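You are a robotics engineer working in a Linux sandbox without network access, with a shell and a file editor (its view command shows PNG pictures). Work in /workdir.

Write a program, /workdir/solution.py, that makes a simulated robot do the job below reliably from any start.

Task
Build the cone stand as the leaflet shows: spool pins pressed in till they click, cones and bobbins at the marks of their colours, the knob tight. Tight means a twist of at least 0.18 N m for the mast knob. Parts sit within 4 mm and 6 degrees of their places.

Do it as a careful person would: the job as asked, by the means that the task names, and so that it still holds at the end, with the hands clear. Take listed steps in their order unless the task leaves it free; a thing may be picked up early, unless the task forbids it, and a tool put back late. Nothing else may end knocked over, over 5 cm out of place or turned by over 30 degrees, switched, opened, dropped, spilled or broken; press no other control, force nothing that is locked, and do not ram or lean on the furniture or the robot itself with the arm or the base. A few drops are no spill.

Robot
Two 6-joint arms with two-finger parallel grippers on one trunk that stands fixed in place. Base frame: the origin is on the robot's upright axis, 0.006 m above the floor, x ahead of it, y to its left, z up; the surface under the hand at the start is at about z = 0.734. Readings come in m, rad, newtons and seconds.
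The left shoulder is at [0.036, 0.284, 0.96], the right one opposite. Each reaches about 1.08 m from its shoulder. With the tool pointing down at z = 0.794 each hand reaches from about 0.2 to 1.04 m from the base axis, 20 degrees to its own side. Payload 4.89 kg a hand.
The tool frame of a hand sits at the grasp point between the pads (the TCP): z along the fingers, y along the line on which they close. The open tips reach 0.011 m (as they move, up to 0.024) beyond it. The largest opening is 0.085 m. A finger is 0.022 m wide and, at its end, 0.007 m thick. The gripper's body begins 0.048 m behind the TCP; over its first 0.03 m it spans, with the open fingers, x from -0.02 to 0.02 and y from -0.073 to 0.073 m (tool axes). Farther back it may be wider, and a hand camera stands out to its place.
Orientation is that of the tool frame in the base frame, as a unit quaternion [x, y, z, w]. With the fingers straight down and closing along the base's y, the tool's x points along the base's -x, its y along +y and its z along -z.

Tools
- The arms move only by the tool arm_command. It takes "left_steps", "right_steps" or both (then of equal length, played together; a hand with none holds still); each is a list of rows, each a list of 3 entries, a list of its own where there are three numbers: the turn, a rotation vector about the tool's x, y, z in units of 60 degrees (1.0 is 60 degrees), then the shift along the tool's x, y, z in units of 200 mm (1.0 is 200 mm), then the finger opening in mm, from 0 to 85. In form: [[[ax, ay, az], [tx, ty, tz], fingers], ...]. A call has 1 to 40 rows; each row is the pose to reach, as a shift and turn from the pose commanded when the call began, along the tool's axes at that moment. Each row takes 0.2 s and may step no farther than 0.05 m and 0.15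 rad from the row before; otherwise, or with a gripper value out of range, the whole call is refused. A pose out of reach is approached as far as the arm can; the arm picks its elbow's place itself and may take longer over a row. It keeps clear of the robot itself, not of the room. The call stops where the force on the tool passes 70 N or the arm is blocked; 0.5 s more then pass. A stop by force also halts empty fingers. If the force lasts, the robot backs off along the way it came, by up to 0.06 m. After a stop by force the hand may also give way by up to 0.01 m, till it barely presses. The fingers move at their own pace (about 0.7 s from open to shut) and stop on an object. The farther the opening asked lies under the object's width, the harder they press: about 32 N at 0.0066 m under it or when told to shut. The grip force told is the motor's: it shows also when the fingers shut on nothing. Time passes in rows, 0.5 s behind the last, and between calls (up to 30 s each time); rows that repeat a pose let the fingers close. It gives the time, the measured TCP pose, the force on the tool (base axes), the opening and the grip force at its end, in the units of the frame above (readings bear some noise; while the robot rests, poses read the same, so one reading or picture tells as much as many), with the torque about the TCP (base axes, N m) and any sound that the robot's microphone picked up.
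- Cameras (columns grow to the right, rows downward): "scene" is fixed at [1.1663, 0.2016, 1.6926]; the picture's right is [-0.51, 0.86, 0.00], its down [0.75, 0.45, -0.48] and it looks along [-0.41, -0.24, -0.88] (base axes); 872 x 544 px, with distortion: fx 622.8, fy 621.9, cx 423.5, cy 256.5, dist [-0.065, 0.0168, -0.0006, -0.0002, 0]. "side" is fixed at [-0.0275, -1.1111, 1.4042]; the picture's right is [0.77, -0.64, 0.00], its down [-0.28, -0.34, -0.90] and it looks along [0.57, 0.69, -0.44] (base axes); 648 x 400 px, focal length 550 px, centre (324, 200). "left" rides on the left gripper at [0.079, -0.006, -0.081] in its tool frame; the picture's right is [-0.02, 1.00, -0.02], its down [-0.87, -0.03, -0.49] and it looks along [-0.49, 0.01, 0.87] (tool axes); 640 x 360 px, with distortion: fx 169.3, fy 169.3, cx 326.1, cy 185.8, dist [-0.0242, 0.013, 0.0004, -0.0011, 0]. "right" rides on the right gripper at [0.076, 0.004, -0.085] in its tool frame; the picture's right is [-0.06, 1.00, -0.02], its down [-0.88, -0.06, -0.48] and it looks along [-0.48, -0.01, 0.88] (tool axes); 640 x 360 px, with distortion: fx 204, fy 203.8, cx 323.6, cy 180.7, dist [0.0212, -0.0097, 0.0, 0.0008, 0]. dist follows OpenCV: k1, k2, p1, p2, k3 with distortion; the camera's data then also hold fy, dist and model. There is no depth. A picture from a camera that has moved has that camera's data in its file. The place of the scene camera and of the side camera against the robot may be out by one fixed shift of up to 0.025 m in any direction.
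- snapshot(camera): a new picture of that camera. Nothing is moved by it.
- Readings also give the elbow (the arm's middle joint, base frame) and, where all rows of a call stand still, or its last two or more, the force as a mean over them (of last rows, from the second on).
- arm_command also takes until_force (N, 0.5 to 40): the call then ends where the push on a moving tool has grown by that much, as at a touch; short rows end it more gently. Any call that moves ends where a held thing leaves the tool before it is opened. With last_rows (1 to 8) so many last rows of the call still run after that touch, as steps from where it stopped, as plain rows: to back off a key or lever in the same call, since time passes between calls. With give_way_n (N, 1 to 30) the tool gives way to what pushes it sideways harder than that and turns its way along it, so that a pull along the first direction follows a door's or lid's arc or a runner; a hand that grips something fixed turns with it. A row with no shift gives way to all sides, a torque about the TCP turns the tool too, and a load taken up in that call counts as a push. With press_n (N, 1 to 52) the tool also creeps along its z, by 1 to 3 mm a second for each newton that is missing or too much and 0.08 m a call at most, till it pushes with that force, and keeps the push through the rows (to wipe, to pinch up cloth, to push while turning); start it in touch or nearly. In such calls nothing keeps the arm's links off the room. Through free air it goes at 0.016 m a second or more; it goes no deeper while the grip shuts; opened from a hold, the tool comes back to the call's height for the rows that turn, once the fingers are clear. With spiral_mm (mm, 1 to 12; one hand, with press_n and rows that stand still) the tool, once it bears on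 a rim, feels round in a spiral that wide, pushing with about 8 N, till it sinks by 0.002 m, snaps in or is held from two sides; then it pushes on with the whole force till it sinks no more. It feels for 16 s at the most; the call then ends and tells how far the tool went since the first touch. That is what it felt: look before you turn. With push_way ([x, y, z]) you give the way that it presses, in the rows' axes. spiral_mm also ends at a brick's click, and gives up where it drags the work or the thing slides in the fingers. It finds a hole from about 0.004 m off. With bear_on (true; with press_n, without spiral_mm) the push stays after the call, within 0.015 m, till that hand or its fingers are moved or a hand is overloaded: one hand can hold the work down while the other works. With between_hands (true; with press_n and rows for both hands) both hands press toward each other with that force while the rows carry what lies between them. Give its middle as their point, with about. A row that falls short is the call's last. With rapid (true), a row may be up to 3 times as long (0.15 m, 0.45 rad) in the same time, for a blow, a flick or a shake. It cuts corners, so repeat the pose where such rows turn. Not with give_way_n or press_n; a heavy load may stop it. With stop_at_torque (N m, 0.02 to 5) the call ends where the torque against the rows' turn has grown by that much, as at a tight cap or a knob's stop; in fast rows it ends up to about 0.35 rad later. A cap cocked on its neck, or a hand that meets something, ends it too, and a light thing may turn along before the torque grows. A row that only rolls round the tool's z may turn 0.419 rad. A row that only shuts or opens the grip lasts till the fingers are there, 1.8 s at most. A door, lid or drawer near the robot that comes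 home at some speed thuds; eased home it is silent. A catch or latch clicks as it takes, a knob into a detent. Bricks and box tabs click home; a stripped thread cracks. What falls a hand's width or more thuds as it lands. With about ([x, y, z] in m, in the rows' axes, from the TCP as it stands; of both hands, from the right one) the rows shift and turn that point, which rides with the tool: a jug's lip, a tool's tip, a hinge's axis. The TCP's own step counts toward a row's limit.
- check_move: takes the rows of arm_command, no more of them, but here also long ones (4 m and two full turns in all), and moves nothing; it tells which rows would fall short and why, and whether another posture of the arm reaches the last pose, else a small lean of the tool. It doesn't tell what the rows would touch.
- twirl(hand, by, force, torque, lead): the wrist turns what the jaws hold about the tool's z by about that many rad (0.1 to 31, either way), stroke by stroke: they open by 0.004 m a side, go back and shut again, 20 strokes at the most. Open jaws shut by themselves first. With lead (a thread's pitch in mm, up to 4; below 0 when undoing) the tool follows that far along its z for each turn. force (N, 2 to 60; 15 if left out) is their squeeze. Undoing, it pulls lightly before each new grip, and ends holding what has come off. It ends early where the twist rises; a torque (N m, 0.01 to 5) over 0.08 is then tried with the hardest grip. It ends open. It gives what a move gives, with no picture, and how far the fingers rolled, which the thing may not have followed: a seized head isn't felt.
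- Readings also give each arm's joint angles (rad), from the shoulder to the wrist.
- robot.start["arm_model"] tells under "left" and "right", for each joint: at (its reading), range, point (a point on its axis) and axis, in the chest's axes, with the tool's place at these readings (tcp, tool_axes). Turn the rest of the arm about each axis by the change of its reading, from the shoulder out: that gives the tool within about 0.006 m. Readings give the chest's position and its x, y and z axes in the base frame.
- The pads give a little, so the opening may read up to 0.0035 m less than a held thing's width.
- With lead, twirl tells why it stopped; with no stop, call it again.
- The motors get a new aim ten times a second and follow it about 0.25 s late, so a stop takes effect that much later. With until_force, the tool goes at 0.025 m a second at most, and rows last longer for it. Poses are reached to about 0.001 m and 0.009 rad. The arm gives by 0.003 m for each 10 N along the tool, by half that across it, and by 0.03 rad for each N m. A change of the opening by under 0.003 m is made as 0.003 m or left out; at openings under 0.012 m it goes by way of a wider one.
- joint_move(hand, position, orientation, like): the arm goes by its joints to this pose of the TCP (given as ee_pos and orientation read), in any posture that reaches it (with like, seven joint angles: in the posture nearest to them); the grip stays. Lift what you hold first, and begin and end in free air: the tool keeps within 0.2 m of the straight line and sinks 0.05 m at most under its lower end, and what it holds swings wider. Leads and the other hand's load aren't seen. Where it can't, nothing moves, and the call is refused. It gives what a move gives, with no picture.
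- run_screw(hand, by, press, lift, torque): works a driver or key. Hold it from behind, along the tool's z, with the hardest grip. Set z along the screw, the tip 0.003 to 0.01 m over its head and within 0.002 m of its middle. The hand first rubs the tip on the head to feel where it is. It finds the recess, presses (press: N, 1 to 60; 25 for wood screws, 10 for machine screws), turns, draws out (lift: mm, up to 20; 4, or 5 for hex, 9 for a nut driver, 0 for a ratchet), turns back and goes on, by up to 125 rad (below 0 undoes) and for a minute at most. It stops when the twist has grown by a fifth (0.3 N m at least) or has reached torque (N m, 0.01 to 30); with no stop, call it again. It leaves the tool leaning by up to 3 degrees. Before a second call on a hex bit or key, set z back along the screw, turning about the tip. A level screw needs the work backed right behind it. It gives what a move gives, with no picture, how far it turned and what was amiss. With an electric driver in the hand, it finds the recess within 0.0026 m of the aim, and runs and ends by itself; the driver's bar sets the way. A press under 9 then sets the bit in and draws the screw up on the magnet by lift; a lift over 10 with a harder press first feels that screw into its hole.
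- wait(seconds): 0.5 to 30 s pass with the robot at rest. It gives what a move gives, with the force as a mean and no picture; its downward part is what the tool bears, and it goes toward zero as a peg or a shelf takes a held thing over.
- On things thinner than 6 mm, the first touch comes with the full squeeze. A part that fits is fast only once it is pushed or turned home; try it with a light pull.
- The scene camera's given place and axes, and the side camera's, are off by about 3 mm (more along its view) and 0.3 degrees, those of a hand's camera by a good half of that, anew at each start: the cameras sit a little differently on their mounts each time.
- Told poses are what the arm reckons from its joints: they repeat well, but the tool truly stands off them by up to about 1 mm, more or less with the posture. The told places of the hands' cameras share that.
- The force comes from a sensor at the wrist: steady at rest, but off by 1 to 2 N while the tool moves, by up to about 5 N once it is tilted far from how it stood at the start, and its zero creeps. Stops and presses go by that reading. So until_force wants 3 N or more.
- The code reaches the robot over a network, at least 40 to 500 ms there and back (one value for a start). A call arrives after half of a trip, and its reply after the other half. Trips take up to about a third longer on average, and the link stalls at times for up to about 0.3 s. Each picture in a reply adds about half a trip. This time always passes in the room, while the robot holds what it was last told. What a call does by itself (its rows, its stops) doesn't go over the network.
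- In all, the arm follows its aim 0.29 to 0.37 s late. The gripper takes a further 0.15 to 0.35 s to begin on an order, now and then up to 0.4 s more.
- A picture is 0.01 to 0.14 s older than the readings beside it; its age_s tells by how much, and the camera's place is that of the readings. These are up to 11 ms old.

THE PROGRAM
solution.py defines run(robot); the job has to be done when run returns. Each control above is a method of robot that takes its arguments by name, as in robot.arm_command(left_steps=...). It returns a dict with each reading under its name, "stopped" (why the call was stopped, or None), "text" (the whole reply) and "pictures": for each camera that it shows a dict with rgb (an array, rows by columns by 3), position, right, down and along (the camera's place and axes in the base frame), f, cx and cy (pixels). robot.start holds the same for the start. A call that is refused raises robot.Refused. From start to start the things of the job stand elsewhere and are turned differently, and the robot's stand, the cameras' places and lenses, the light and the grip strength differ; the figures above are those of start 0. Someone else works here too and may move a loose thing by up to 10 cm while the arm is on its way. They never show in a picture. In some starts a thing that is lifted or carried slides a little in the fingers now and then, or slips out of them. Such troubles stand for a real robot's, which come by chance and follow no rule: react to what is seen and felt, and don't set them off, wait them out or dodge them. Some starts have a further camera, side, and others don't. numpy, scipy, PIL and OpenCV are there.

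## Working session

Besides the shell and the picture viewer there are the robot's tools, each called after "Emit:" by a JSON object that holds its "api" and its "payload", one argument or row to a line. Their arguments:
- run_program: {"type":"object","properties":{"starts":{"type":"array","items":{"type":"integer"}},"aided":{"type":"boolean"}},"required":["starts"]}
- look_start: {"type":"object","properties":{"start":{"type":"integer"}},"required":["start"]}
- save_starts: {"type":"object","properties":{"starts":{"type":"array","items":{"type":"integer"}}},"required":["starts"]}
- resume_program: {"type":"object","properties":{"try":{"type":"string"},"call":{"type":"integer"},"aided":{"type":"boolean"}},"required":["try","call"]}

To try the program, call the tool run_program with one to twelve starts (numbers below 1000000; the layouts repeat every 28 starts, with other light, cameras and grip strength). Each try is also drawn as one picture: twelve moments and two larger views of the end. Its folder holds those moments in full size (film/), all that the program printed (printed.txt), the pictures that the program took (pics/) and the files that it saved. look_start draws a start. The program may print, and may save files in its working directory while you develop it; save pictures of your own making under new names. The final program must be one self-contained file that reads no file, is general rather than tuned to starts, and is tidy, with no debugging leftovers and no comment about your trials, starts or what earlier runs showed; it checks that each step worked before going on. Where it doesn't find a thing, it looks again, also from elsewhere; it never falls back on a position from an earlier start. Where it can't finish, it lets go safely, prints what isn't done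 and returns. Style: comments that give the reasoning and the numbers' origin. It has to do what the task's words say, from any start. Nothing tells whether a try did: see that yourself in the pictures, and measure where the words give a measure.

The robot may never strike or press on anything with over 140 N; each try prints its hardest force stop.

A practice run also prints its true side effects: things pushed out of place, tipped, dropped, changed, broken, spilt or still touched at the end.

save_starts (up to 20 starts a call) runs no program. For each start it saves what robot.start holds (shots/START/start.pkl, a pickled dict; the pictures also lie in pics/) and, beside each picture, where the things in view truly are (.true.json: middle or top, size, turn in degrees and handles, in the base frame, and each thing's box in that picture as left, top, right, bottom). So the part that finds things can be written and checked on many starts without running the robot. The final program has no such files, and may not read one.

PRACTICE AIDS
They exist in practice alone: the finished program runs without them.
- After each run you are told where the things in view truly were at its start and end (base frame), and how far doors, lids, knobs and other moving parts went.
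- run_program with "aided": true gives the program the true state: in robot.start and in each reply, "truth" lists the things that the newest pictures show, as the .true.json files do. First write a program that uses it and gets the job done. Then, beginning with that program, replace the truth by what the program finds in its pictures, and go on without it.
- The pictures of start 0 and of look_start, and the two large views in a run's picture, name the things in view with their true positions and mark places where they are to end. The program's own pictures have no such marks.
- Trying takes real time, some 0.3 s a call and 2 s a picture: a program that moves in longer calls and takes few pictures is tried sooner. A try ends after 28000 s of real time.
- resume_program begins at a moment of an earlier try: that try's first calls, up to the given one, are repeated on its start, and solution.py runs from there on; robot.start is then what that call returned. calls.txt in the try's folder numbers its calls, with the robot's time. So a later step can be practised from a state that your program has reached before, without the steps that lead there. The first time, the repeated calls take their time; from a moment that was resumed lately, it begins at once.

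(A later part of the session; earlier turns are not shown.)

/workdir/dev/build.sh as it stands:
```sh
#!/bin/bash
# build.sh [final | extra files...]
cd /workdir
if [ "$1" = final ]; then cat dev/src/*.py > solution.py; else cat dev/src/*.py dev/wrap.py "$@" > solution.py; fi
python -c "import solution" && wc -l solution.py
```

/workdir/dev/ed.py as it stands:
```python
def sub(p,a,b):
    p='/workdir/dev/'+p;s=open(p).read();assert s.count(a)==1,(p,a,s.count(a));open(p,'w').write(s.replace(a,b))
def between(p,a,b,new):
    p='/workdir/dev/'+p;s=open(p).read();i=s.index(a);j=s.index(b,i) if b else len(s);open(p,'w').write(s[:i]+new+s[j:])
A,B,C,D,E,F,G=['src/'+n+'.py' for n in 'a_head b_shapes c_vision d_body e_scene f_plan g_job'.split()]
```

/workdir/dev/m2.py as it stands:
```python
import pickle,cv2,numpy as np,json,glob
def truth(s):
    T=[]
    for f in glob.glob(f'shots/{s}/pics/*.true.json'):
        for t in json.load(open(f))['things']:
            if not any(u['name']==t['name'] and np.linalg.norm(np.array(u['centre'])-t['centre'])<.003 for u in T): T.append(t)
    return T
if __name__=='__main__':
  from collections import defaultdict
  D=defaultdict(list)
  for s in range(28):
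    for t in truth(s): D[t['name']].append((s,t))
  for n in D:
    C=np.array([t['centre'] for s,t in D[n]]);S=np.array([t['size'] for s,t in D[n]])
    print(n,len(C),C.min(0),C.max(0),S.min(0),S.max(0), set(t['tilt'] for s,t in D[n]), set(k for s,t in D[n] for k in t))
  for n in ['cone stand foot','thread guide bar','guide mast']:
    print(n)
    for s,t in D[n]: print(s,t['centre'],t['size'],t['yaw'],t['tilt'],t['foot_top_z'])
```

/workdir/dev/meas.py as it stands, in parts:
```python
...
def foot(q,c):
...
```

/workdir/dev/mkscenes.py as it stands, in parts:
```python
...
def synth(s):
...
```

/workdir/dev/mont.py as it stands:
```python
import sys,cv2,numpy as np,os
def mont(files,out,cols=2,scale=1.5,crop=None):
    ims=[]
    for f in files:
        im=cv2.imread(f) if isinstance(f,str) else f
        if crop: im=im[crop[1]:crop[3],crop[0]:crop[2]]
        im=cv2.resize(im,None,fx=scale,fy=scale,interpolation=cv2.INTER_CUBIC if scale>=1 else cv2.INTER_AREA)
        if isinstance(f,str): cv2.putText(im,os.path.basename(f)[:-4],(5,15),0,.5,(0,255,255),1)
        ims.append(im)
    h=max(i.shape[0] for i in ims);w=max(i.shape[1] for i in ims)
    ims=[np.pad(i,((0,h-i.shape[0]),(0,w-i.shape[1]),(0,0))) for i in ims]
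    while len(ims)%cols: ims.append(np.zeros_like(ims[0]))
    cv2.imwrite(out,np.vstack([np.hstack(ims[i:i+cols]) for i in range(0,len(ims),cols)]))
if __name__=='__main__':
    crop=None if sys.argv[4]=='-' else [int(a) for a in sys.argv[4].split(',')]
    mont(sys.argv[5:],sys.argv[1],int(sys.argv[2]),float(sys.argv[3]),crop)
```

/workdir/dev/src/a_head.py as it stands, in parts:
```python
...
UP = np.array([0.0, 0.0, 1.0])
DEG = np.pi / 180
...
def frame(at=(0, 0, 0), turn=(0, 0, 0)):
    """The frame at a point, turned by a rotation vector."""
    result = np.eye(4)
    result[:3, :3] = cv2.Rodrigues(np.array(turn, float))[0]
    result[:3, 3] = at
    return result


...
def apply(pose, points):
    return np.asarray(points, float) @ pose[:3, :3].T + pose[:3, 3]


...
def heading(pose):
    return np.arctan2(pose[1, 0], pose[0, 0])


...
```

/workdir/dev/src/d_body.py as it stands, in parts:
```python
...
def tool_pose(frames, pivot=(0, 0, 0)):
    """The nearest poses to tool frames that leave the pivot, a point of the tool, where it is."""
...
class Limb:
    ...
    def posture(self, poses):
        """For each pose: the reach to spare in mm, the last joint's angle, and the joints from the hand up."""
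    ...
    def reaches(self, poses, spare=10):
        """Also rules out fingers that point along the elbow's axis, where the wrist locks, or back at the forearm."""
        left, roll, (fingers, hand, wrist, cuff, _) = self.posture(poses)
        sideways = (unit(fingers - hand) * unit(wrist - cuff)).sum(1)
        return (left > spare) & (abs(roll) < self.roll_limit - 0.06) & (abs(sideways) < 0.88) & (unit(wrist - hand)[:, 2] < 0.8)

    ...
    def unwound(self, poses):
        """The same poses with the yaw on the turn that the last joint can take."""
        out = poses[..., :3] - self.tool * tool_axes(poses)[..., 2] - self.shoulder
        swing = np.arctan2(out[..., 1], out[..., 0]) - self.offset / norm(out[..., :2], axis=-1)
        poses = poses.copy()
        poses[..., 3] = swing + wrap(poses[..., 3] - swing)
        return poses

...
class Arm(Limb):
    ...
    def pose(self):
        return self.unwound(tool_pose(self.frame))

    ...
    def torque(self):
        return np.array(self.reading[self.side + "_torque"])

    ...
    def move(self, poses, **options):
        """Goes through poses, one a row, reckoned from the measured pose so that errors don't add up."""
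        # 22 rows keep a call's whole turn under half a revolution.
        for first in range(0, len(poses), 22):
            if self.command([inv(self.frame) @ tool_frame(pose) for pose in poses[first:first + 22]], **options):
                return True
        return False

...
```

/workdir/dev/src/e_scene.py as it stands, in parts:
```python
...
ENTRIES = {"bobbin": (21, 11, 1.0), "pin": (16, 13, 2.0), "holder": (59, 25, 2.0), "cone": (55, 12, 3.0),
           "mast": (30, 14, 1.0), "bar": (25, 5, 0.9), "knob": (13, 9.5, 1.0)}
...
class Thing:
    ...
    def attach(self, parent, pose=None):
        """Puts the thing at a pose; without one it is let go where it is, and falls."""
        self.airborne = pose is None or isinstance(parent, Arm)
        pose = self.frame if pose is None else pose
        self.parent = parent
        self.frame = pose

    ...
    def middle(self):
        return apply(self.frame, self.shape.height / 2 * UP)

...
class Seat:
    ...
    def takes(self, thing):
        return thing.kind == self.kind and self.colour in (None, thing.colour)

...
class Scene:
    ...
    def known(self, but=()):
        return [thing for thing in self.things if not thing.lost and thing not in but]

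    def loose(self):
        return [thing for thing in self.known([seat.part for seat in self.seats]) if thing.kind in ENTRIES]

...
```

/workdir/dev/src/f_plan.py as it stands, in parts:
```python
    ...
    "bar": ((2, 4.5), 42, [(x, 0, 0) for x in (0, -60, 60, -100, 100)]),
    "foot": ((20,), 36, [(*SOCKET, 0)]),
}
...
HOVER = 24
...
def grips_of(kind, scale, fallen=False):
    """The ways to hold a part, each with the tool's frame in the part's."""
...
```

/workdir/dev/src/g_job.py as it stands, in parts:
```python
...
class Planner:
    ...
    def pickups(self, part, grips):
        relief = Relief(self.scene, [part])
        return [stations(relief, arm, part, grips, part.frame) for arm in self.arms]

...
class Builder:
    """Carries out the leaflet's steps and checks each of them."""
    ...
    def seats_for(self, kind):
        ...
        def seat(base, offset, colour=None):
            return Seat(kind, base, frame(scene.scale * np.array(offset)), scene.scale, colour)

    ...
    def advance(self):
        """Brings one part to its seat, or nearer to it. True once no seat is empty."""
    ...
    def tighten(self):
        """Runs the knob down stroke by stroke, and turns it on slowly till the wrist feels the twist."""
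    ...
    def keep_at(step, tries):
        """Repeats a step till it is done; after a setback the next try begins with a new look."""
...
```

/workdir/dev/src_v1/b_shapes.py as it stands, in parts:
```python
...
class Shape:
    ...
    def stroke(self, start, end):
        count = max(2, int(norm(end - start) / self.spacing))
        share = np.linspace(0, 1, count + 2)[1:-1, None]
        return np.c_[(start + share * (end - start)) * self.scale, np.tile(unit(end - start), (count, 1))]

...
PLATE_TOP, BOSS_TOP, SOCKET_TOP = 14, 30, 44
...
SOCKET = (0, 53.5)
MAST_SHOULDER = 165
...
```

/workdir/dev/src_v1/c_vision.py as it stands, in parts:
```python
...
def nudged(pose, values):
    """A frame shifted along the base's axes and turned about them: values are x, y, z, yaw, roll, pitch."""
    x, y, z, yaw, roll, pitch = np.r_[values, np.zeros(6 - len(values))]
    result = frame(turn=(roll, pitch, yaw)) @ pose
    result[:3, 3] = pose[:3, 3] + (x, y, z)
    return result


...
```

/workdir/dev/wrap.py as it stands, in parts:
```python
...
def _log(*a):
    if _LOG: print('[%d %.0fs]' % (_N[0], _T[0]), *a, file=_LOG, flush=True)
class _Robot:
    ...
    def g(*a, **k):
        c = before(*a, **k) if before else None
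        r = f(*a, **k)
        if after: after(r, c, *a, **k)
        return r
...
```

View /workdir/start0/pics/000_scene.png

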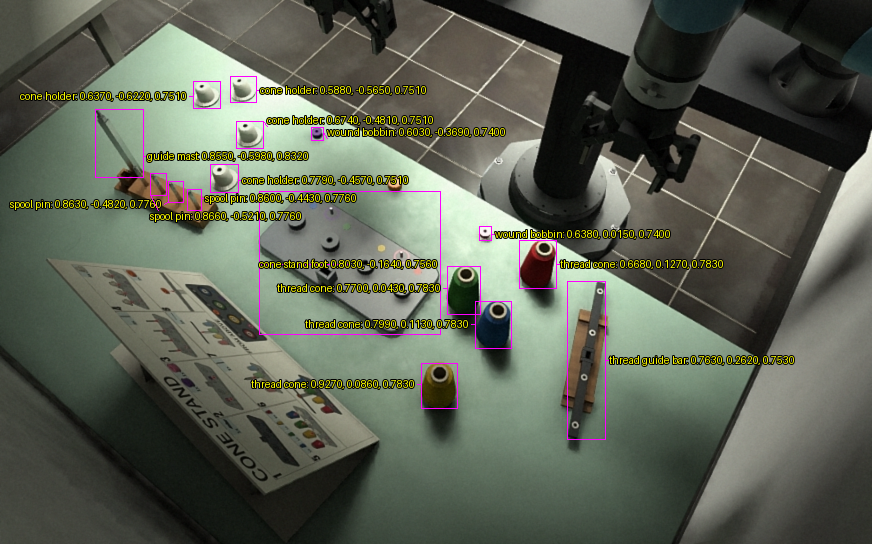

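```bash
cd /workdir && export OMP_NUM_THREADS=1 OPENBLAS_NUM_THREADS=1 && cat > /tmp/t1.py <<'EOF'
exec(open('/workdir/dev/lib.py').read());exec(open('/workdir/dev/mkscenes.py').read())
for s in range(28):
    B=synth(s);S=B.scene;foot,scale=S.foot,S.scale
    head = frame(scale * np.r_[SOCKET, PLATE_TOP + MAST_SHOULDER + ENTRIES["bar"][0]] + HOVER * UP)
    G=[g for g in grips_of('bar',scale) if g.cost<2]
    holds = np.array([frame(turn=spin * UP) @ grip.frame for grip in G for spin in (0, np.pi)])
    out=[]
    for a in B.arms:
        P=a.unwound(tool_pose(foot.frame@head@holds));sp=a.posture(P)[0];ok=a.reaches(P,-1000)
        out.append('%s %.0f %.0f l%.0f'%(a.side,sp.max(),sp[ok].max() if ok.any() else -999,P[sp.argmax(),4]/DEG))
    print(s,'foot',foot.frame[:3,3].round(),'head %.0f'%(heading(foot.frame)/DEG),'mast',(foot.frame@head)[:3,3].round(),*out)
EOF
python /tmp/t1.py
```

```text
0 foot [ 803. -164.  734.] head -95 mast [ 855. -169.  957.] left -32 -32 l-30 right 97 97 l30
1 foot [874. -81. 737.] head -55 mast [916. -51. 958.] left 30 30 l-30 right -19 -19 l-30
2 foot [829.  42. 735.] head -82 mast [878.  49. 949.] left 60 60 l-30 right -6 -6 l-30
3 foot [867.  28. 748.] head -91 mast [921.  27. 979.] left -15 -15 l-30 right -27 -27 l-30
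4 foot [810. -93. 739.] head -81 mast [863. -85. 968.] left 23 23 l-30 right 37 37 l-30
5 foot [831. -10. 743.] head -108 mast [880. -26. 964.] left -29 -29 l-30 right 66 66 l-30
6 foot [ 820. -218.  741.] head -102 mast [ 874. -230.  976.] left -98 -98 l-30 right 94 94 l-30
7 foot [811.  34. 731.] head -91 mast [861.  33. 945.] left 53 53 l30 right 36 36 l-30
8 foot [ 876. -181.  734.] head -100 mast [ 929. -190.  963.] left -118 -118 l-30 right 39 39 l-30
9 foot [840. -53. 744.] head -100 mast [893. -62. 974.] left -37 -37 l-30 right 46 46 l-30
10 foot [817. -71. 741.] head -103 mast [869. -83. 968.] left -28 -28 l-30 right 82 82 l-30
11 foot [ 848. -207.  738.] head -83 mast [ 902. -200.  968.] left -67 -67 l-30 right 23 23 l-30
12 foot [ 825. -247.  749.] head -103 mast [ 874. -258.  966.] left -113 -113 l-30 right 101 101 l-30
13 foot [ 815. -145.  731.] head -89 mast [ 872. -144.  974.] left -28 -28 l-30 right 57 57 l30
14 foot [ 869. -184.  735.] head -104 mast [ 924. -198.  975.] left -129 -129 l30 right 49 49 l-30
15 foot [ 843. -184.  741.] head -88 mast [ 899. -182.  978.] left -67 -67 l-30 right 33 33 l-30
16 foot [816. -85. 749.] head -96 mast [872. -91. 987.] left -23 -23 l-30 right 60 60 l-30
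17 foot [ 825. -105.  740.] head -92 mast [ 877. -107.  963.] left -19 -19 l-30 right 57 57 l-30
18 foot [ 835. -125.  740.] head -91 mast [ 891. -126.  977.] left -40 -40 l-30 right 41 41 l30
19 foot [903. -84. 735.] head -88 mast [956. -82. 960.] left -70 -70 l-30 right -31 -31 l-30
20 foot [806. -87. 746.] head -108 mast [ 858. -104.  980.] left -43 -43 l-30 right 103 103 l-30
21 foot [ 871. -200.  731.] head -128 mast [ 912. -232.  955.] left -182 -182 l-30 right 116 116 l-30
22 foot [ 846. -135.  743.] head -93 mast [ 902. -138.  980.] left -60 -60 l-30 right 36 36 l-30
23 foot [ 813. -221.  736.] head 80 mast [ 757. -211.  977.] left 11 11 l-30 right 198 198 l-30
24 foot [847. -74. 740.] head -75 mast [897. -61. 963.] left 15 15 l-30 right -13 -13 l30
25 foot [826. -18. 746.] head 163 mast [810. -70. 977.] left 111 111 l-30 right 148 148 l-30
26 foot [832.  35. 735.] head -80 mast [886.  44. 968.] left 50 50 l-30 right -22 -22 l-30
27 foot [853.  -3. 744.] head -77 mast [909.  10. 986.] left 19 19 l-30 right -44 -44 l-30
```

```bash
cd /workdir && export OMP_NUM_THREADS=1 OPENBLAS_NUM_THREADS=1 && cat > /tmp/t1.py <<'EOF'
exec(open('/workdir/dev/lib.py').read());exec(open('/workdir/dev/mkscenes.py').read())
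for s in (3,19):
    B=synth(s);S=B.scene;foot,scale=S.foot,S.scale;self=B.planner
    for kind in ('bobbin','pin','holder'):
        seats=B.seats_for(kind);S.seats+=seats
        for x in seats: p=[t for t in S.loose() if x.takes(t)][0];p.attach(x.base,x.frame());x.part=p
    holds = np.array([frame(turn=spin * UP) @ grip.frame for grip in grips_of("bar", scale) if grip.cost < 2 for spin in (0, np.pi)])
    head = frame(scale * np.r_[SOCKET, PLATE_TOP + MAST_SHOULDER + ENTRIES["bar"][0]] + HOVER * UP)
    def spare(pose): return max(arm.posture(tool_pose(pose @ head @ holds))[0].max() for arm in self.arms)
    gaps = self.gaps([foot] + [seat.part for seat in self.scene.seats])
    steps = itertools.product(range(-40, 1, 10), range(-30, 31, 10), range(-24, 25, 6))
    goals = [(nudged(foot.frame, (x, y, 0, turn * DEG)), np.hypot(x, y) + 2 * abs(turn),(x,y,turn)) for x, y, turn in steps if np.hypot(x, y) < 42]
    rated = [(round(min(spare(goal), 35) - size / 10,1), round(spare(goal)),p,gaps(apply(goal, foot.shape.surface)).min()) for goal, size,p in goals]
    print(s,sorted(rated)[::-1][:12]); print([r for r in sorted(rated)[::-1] if r[3]>0][:5])
    grips=grips_of('foot',scale);print([(g.width,g.opening) for g in grips][:3]);print([c.round(1) for c,p in self.pickups(foot,grips)])
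    print([(str(t),t.middle.round()) for t in S.known() if not t.parent])
EOF
python /tmp/t1.py
```

```text
3 [(np.float64(30.4), 39, (-10, 0, 18), np.float64(0.0)), (np.float64(30.4), 36, (-20, 10, 12), np.float64(0.0)), (np.float64(30.2), 43, (0, 0, 24), np.float64(0.0)), (np.float64(30.0), 42, (-10, 10, 18), np.float64(0.0)), (np.float64(30.0), 36, (-10, -10, 18), np.float64(0.0)), (np.float64(29.8), 39, (-20, 20, 12), np.float64(0.0)), (np.float64(29.8), 37, (-40, 0, 6), np.float64(0.0)), (np.float64(29.7), 40, (-40, 10, 6), np.float64(0.0)), (np.float64(29.6), 43, (-30, 0, 12), np.float64(0.0)), (np.float64(29.4), 48, (-20, 0, 18), np.float64(0.0)), (np.float64(29.4), 46, (-30, 10, 12), np.float64(0.0)), (np.float64(29.4), 40, (-30, -10, 12), np.float64(0.0))]
[(np.float64(29.2), 40, (0, -10, 24), np.float64(4.47213595499958)), (np.float64(29.2), 39, (-10, 0, -24), np.float64(15.231546211727817)), (np.float64(29.2), 38, (-20, -10, -18), np.float64(25.298221281347036)), (np.float64(29.1), 35, (-20, 0, -18), np.float64(20.8806130178211)), (np.float64(29.0), 37, (-30, -20, -12), np.float64(15.231546211727817))]
[(np.float64(20.932258064516134), 34), (np.float64(20.932258064516134), 34), (np.float64(20.932258064516134), 34)]
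[array([200. , 200. , 200. , 200. , 200. , 200. , 200. , 200. , 200. , 200. , 102.1, 101.8, 101.7]), array([102.6, 200. , 200. , 200. , 200. , 200. , 200. , 200. , 200. , 200. , 200. , 200. , 200. ])]
[('foot', array([867.,  28., 770.])), ('leaflet', array([1047.,   28.,  878.])), ('rack', array([ 855., -272.,  763.])), ('mast', array([ 908., -336.,  850.])), ('red cone', array([642., 230., 799.])), ('yellow cone', array([847., 305., 799.])), ('green cone', array([917., 234., 799.])), ('blue cone', array([728., 176., 799.])), ('bar', array([680., 452., 762.])), ('cradle', array([680., 452., 755.])), ('knob', array([ 660., -122.,  755.])), ('carton', array([1250.,  600.,  818.]))]
19 [(np.float64(29.2), 38, (-10, 0, -24), np.float64(28.0)), (np.float64(29.2), 35, (-20, -10, -18), np.float64(35.4400902933387)), (np.float64(28.8), 40, (-10, -10, -24), np.float64(28.0)), (np.float64(28.8), 36, (-10, 10, -24), np.float64(28.0)), (np.float64(28.6), 37, (-20, -20, -18), np.float64(26.0)), (np.float64(28.6), 37, (-40, 0, -12), np.float64(17.08800749063506)), (np.float64(28.5), 39, (-40, -10, -12), np.float64(18.973665961010276)), (np.float64(28.5), 35, (-40, 10, -12), np.float64(16.0)), (np.float64(28.4), 43, (-30, 0, -18), np.float64(39.293765408777)), (np.float64(28.2), 47, (-20, 0, -24), np.float64(38.0)), (np.float64(28.2), 45, (-30, -10, -18), np.float64(32.55764119219941)), (np.float64(28.2), 40, (-30, 10, -18), np.float64(36.76955262170047))]
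[(np.float64(29.2), 38, (-10, 0, -24), np.float64(28.0)), (np.float64(29.2), 35, (-20, -10, -18), np.float64(35.4400902933387)), (np.float64(28.8), 40, (-10, -10, -24), np.float64(28.0)), (np.float64(28.8), 36, (-10, 10, -24), np.float64(28.0)), (np.float64(28.6), 37, (-20, -20, -18), np.float64(26.0))]
[(np.float64(20.26774193548387), 34), (np.float64(20.26774193548387), 34), (np.float64(20.26774193548387), 34)]
[array([200., 200., 200., 200., 200., 200., 200., 200., 200., 200., 200., 200., 200.]), array([200., 200., 200., 200., 200., 200., 200., 200., 200., 200., 200., 200., 200.])]
[('foot', array([903., -84., 757.])), ('leaflet', array([1047., -154.,  864.])), ('rack', array([ 805., -385.,  749.])), ('mast', array([ 800., -458.,  833.])), ('red cone', array([761.,  62., 784.])), ('yellow cone', array([873., 181., 784.])), ('green cone', array([693., 159., 784.])), ('blue cone', array([988., 165., 784.])), ('bar', array([625.,  12., 741.])), ('cradle', array([800., 700., 742.])), ('knob', array([ 660., -234.,  742.])), ('carton', array([1250.,  600.,  805.]))]
```

View /workdir/shots/19/pics/000_scene.png

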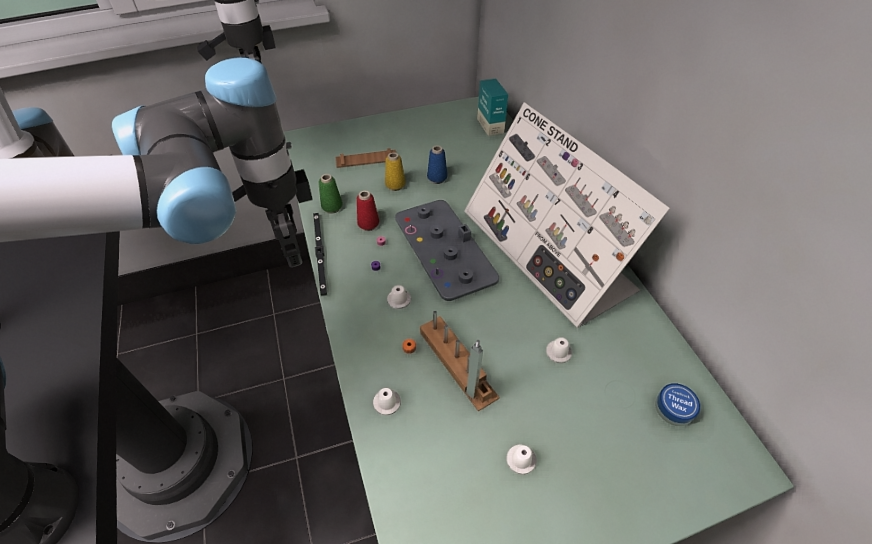

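```bash
cd /workdir && export OMP_NUM_THREADS=1 OPENBLAS_NUM_THREADS=1 && python - <<'EOF'
exec(open('/workdir/dev/ed.py').read())
sub(F,'"foot": ((20,), 36, [(*SOCKET, 0)]),','"foot": ((20,), 36, [(*SOCKET, 0), (*SOCKET, 90)]),')
EOF
(python dev/plantest.py 19 & python dev/plantest.py 3; wait); dev/build.sh
```

```text
19  | FOOT r [-10.   0.   0.] turn -24 c1.9 l12 | r:bar c1.4 l-24 x6 | K r span 112 l24 16s
3  | r:holder c3.3 l42 | FOOT l [-10.   0.   0.] turn -24 c1.5 l12 | l:bar>T c4.1 l-18 x4 | r:bar c1.4 l-24 x6 | K l span 98 l24 20s
1994 solution.py
```

```bash
cd /workdir && cat > dev/x_knob.py <<'EOF'

def _build(self):
    self.keep_at(self.survey, 3)
    self.keep_at(self.draw_foot_near, 3)
    for kind in ('mast', 'bar', 'knob'):
        seats = self.seats_for(kind)
        self.scene.seats += seats
        self.keep_at(self.advance, 6)
    self.keep_at(lambda: self.advance() and self.tighten(), 2)
Builder.build = _build
def _nip(self, arm, stroke):
    _log('NIP yaw %.3f T %s F %s' % (arm.pose[3], arm.torque, arm.reading[arm.side + '_force']))
    n = 0
    for _ in range(40):
        yaw = arm.pose[3] - 0.04
        if yaw < stroke[-1, 3]:
            return False
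        arm.move([np.array([np.interp(-yaw, -stroke[:, 3], column) for column in stroke.T])] * 2, stop_at_torque=2)
        _log('NIP yaw %.3f T %s F %s' % (arm.pose[3], arm.torque, arm.reading[arm.side + '_force']))
        n += abs(arm.torque[2]) > 0.25
        if n > 14: return True
    return False
Builder.nip_up = _nip
_ks = knob_stroke
def knob_stroke(*a):
    r = _ks(*a); _log('STROKE', r[0].side, r[2][0], r[2][-1]); return r
EOF
dev/build.sh dev/x_knob.py
```

```text
2020 solution.py
```

Emit:
{"api": "run_program", "payload": {
  "starts": [47,31,56,52],
  "aided": true
}}

```text
start 47: the program ran to its end; ended at 536 s after 216 calls; force stops 0; side effects: none; picture: runs/010_start47/film.png
truly, at the start (base frame, m): cone stand foot middle [0.903, -0.084, 0.756], turned -88.0 degrees; cone holder middle [0.752, -0.189, 0.752], turned 122.0 degrees; thread cone middle [0.761, 0.062, 0.784], turned -123.0 degrees; cone holder middle [0.65, -0.41, 0.752], turned 179.0 degrees; thread cone middle [0.873, 0.181, 0.784], turned 95.0 degrees; cone holder middle [1.004, -0.437, 0.752], turned -1.0 degrees; thread cone middle [0.693, 0.159, 0.784], turned -146.0 degrees; cone holder middle [0.83, -0.601, 0.752], turned -24.0 degrees; thread cone middle [0.988, 0.165, 0.784], turned -98.0 degrees; wound bobbin middle [0.77, -0.01, 0.741], turned 29.0 degrees; wound bobbin middle [0.734, -0.081, 0.741], turned -177.0 degrees; guide mast middle [0.8, -0.458, 0.833], turned 115.0 degrees; thread guide bar middle [0.625, 0.012, 0.741], turned -100.0 degrees; spool pin middle [0.79, -0.303, 0.777], turned -88.0 degrees; spool pin middle [0.797, -0.342, 0.777], turned 114.0 degrees; spool pin middle [0.804, -0.38, 0.777], turned 129.0 degrees
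truly, at the end (base frame, m): cone stand foot middle [0.886, -0.109, 0.756], turned -98.0 degrees; cone holder middle [0.752, -0.189, 0.752], turned 122.0 degrees; thread cone middle [0.761, 0.062, 0.784], turned -123.0 degrees; cone holder middle [0.65, -0.41, 0.752], turned 179.0 degrees; thread cone middle [0.873, 0.181, 0.784], turned 95.0 degrees; cone holder middle [1.004, -0.437, 0.752], turned -1.0 degrees; thread cone middle [0.693, 0.159, 0.784], turned -146.0 degrees; cone holder middle [0.83, -0.601, 0.752], turned -24.0 degrees; thread cone middle [0.988, 0.165, 0.784], turned -98.0 degrees; wound bobbin middle [0.77, -0.01, 0.741], turned 29.0 degrees; wound bobbin middle [0.734, -0.081, 0.741], turned -177.0 degrees; guide mast middle [0.938, -0.116, 0.842], turned -100.0 degrees; thread guide bar middle [0.938, -0.116, 0.917], turned 81.0 degrees; spool pin middle [0.79, -0.303, 0.777], turned -88.0 degrees; spool pin middle [0.797, -0.342, 0.777], turned 114.0 degrees; spool pin middle [0.804, -0.38, 0.777], turned 129.0 degrees
Not done: pin not placed, pin not placed, pin not placed, pin not placed, red cone not placed, yellow cone not placed, green cone not placed, blue cone not placed, holder not placed, holder not placed, holder not placed, holder not placed, pink bobbin not placed, purple bobbin not placed

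start 31: the program ran to its end; ended at 655 s after 266 calls; force stops 0; side effects: none; picture: runs/010_start31/film.png
truly, at the start (base frame, m): cone stand foot middle [0.867, 0.028, 0.771], turned -91.0 degrees; cone holder middle [0.74, 0.035, 0.766], turned 28.0 degrees; thread cone middle [0.642, 0.23, 0.799], turned -173.0 degrees; cone holder middle [1.077, -0.271, 0.766], turned 173.0 degrees; thread cone middle [0.847, 0.305, 0.799], turned -8.0 degrees; cone holder middle [0.716, -0.313, 0.766], turned 107.0 degrees; thread cone middle [0.917, 0.234, 0.799], turned -88.0 degrees; cone holder middle [0.652, -0.22, 0.766], turned -128.0 degrees; thread cone middle [0.728, 0.176, 0.799], turned -167.0 degrees; wound bobbin middle [0.686, 0.12, 0.754], turned -155.0 degrees; wound bobbin middle [0.63, -0.025, 0.754], turned 176.0 degrees; guide mast middle [0.908, -0.336, 0.85], turned 129.0 degrees; thread guide bar middle [0.68, 0.452, 0.762], turned 40.0 degrees; spool pin middle [0.801, -0.204, 0.792], turned 65.0 degrees; spool pin middle [0.827, -0.236, 0.792], turned -31.0 degrees; spool pin middle [0.852, -0.268, 0.792], turned 103.0 degrees
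truly, at the end (base frame, m): cone stand foot middle [0.866, 0.032, 0.771], turned -89.0 degrees; cone holder middle [0.74, 0.035, 0.766], turned 28.0 degrees; thread cone middle [0.642, 0.23, 0.799], turned -173.0 degrees; cone holder middle [1.077, -0.271, 0.766], turned 173.0 degrees; thread cone middle [0.847, 0.305, 0.799], turned -8.0 degrees; cone holder middle [0.716, -0.313, 0.766], turned 107.0 degrees; thread cone middle [0.917, 0.234, 0.799], turned -88.0 degrees; cone holder middle [0.652, -0.22, 0.766], turned -128.0 degrees; thread cone middle [0.728, 0.176, 0.799], turned -167.0 degrees; wound bobbin middle [0.686, 0.12, 0.754], turned -155.0 degrees; wound bobbin middle [0.63, -0.025, 0.754], turned 176.0 degrees; guide mast middle [0.921, 0.033, 0.859], turned 89.0 degrees; thread guide bar middle [0.921, 0.033, 0.936], turned 87.0 degrees; spool pin middle [0.801, -0.204, 0.792], turned 65.0 degrees; spool pin middle [0.827, -0.236, 0.792], turned -31.0 degrees; spool pin middle [0.852, -0.268, 0.792], turned 103.0 degrees
Setback: the knob is not where it was
Not done: pin not placed, pin not placed, pin not placed, pin not placed, red cone not placed, yellow cone not placed, green cone not placed, blue cone not placed, holder not placed, holder not placed, holder not placed, holder not placed, pink bobbin not placed, purple bobbin not placed

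start 56: the program ran to its end; ended at 418 s after 171 calls; force stops 0; side effects: none; picture: runs/010_start56/film.png
truly, at the start (base frame, m): cone stand foot middle [0.803, -0.164, 0.756], turned -95.0 degrees; cone holder middle [0.779, -0.457, 0.751], turned -19.0 degrees; thread cone middle [0.668, 0.127, 0.783], turned -106.0 degrees; cone holder middle [0.637, -0.622, 0.751], turned 174.0 degrees; thread cone middle [0.927, 0.086, 0.783], turned -22.0 degrees; cone holder middle [0.674, -0.481, 0.751], turned -158.0 degrees; thread cone middle [0.77, 0.043, 0.783], turned 77.0 degrees; cone holder middle [0.588, -0.565, 0.751], turned 91.0 degrees; thread cone middle [0.799, 0.113, 0.783], turned 127.0 degrees; wound bobbin middle [0.638, 0.015, 0.74], turned 163.0 degrees; wound bobbin middle [0.603, -0.369, 0.74], turned 0.0 degrees; guide mast middle [0.855, -0.598, 0.832], turned 98.0 degrees; thread guide bar middle [0.763, 0.262, 0.753], turned 14.0 degrees; spool pin middle [0.86, -0.443, 0.776], turned 105.0 degrees; spool pin middle [0.863, -0.482, 0.776], turned 72.0 degrees; spool pin middle [0.866, -0.521, 0.776], turned 53.0 degrees
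truly, at the end (base frame, m): cone stand foot middle [0.803, -0.164, 0.756], turned -95.0 degrees; cone holder middle [0.779, -0.457, 0.751], turned -19.0 degrees; thread cone middle [0.668, 0.127, 0.783], turned -106.0 degrees; cone holder middle [0.637, -0.622, 0.751], turned 174.0 degrees; thread cone middle [0.927, 0.086, 0.783], turned -22.0 degrees; cone holder middle [0.674, -0.481, 0.751], turned -158.0 degrees; thread cone middle [0.77, 0.043, 0.783], turned 77.0 degrees; cone holder middle [0.588, -0.565, 0.751], turned 91.0 degrees; thread cone middle [0.799, 0.113, 0.783], turned 127.0 degrees; wound bobbin middle [0.638, 0.015, 0.74], turned 163.0 degrees; wound bobbin middle [0.603, -0.369, 0.74], turned 0.0 degrees; guide mast middle [0.855, -0.168, 0.84], turned 84.0 degrees; thread guide bar middle [0.855, -0.168, 0.915], turned 84.0 degrees; spool pin middle [0.86, -0.443, 0.776], turned 105.0 degrees; spool pin middle [0.863, -0.482, 0.776], turned 72.0 degrees; spool pin middle [0.866, -0.521, 0.776], turned 53.0 degrees
Not done: pin not placed, pin not placed, pin not placed, pin not placed, red cone not placed, yellow cone not placed, green cone not placed, blue cone not placed, holder not placed, holder not placed, holder not placed, holder not placed, pink bobbin not placed, purple bobbin not placed

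start 52: the program ran to its end; ended at 1193 s after 555 calls; force stops 0; side effects: none; picture: runs/010_start52/film.png
truly, at the start (base frame, m): cone stand foot middle [0.847, -0.074, 0.761], turned -75.0 degrees; cone holder middle [0.791, -0.369, 0.757], turned 42.0 degrees; thread cone middle [0.786, 0.115, 0.788], turned 178.0 degrees; cone holder middle [0.647, -0.334, 0.757], turned 97.0 degrees; thread cone middle [0.681, 0.238, 0.788], turned -112.0 degrees; cone holder middle [0.614, -0.051, 0.757], turned -146.0 degrees; thread cone middle [0.669, 0.125, 0.788], turned -63.0 degrees; cone holder middle [0.769, -0.279, 0.757], turned 18.0 degrees; thread cone middle [0.907, 0.255, 0.788], turned 56.0 degrees; wound bobbin middle [0.681, -0.169, 0.746], turned -176.0 degrees; wound bobbin middle [0.61, 0.133, 0.746], turned 83.0 degrees; guide mast middle [0.966, -0.493, 0.837], turned 93.0 degrees; thread guide bar middle [0.901, 0.339, 0.758], turned -17.0 degrees; spool pin middle [0.957, -0.331, 0.781], turned -167.0 degrees; spool pin middle [0.959, -0.37, 0.781], turned -114.0 degrees; spool pin middle [0.961, -0.409, 0.781], turned -67.0 degrees
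truly, at the end (base frame, m): cone stand foot middle [0.847, -0.074, 0.761], turned -75.0 degrees; cone holder middle [0.791, -0.369, 0.757], turned 42.0 degrees; thread cone middle [0.786, 0.115, 0.788], turned 178.0 degrees; cone holder middle [0.647, -0.334, 0.757], turned 97.0 degrees; thread cone middle [0.681, 0.238, 0.788], turned -112.0 degrees; cone holder middle [0.614, -0.051, 0.757], turned -146.0 degrees; thread cone middle [0.669, 0.125, 0.788], turned -63.0 degrees; cone holder middle [0.769, -0.279, 0.757], turned 18.0 degrees; thread cone middle [0.907, 0.255, 0.788], turned 56.0 degrees; wound bobbin middle [0.681, -0.169, 0.746], turned -176.0 degrees; wound bobbin middle [0.61, 0.133, 0.746], turned 83.0 degrees; guide mast middle [0.898, -0.061, 0.846], turned 103.0 degrees; thread guide bar middle [0.897, -0.061, 0.92], turned -79.0 degrees; spool pin middle [0.957, -0.331, 0.781], turned -167.0 degrees; spool pin middle [0.959, -0.37, 0.781], turned -114.0 degrees; spool pin middle [0.961, -0.409, 0.781], turned -67.0 degrees
Not done: pin not placed, pin not placed, pin not placed, pin not placed, red cone not placed, yellow cone not placed, green cone not placed, blue cone not placed, holder not placed, holder not placed, holder not placed, holder not placed, pink bobbin not placed, purple bobbin not placed
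```

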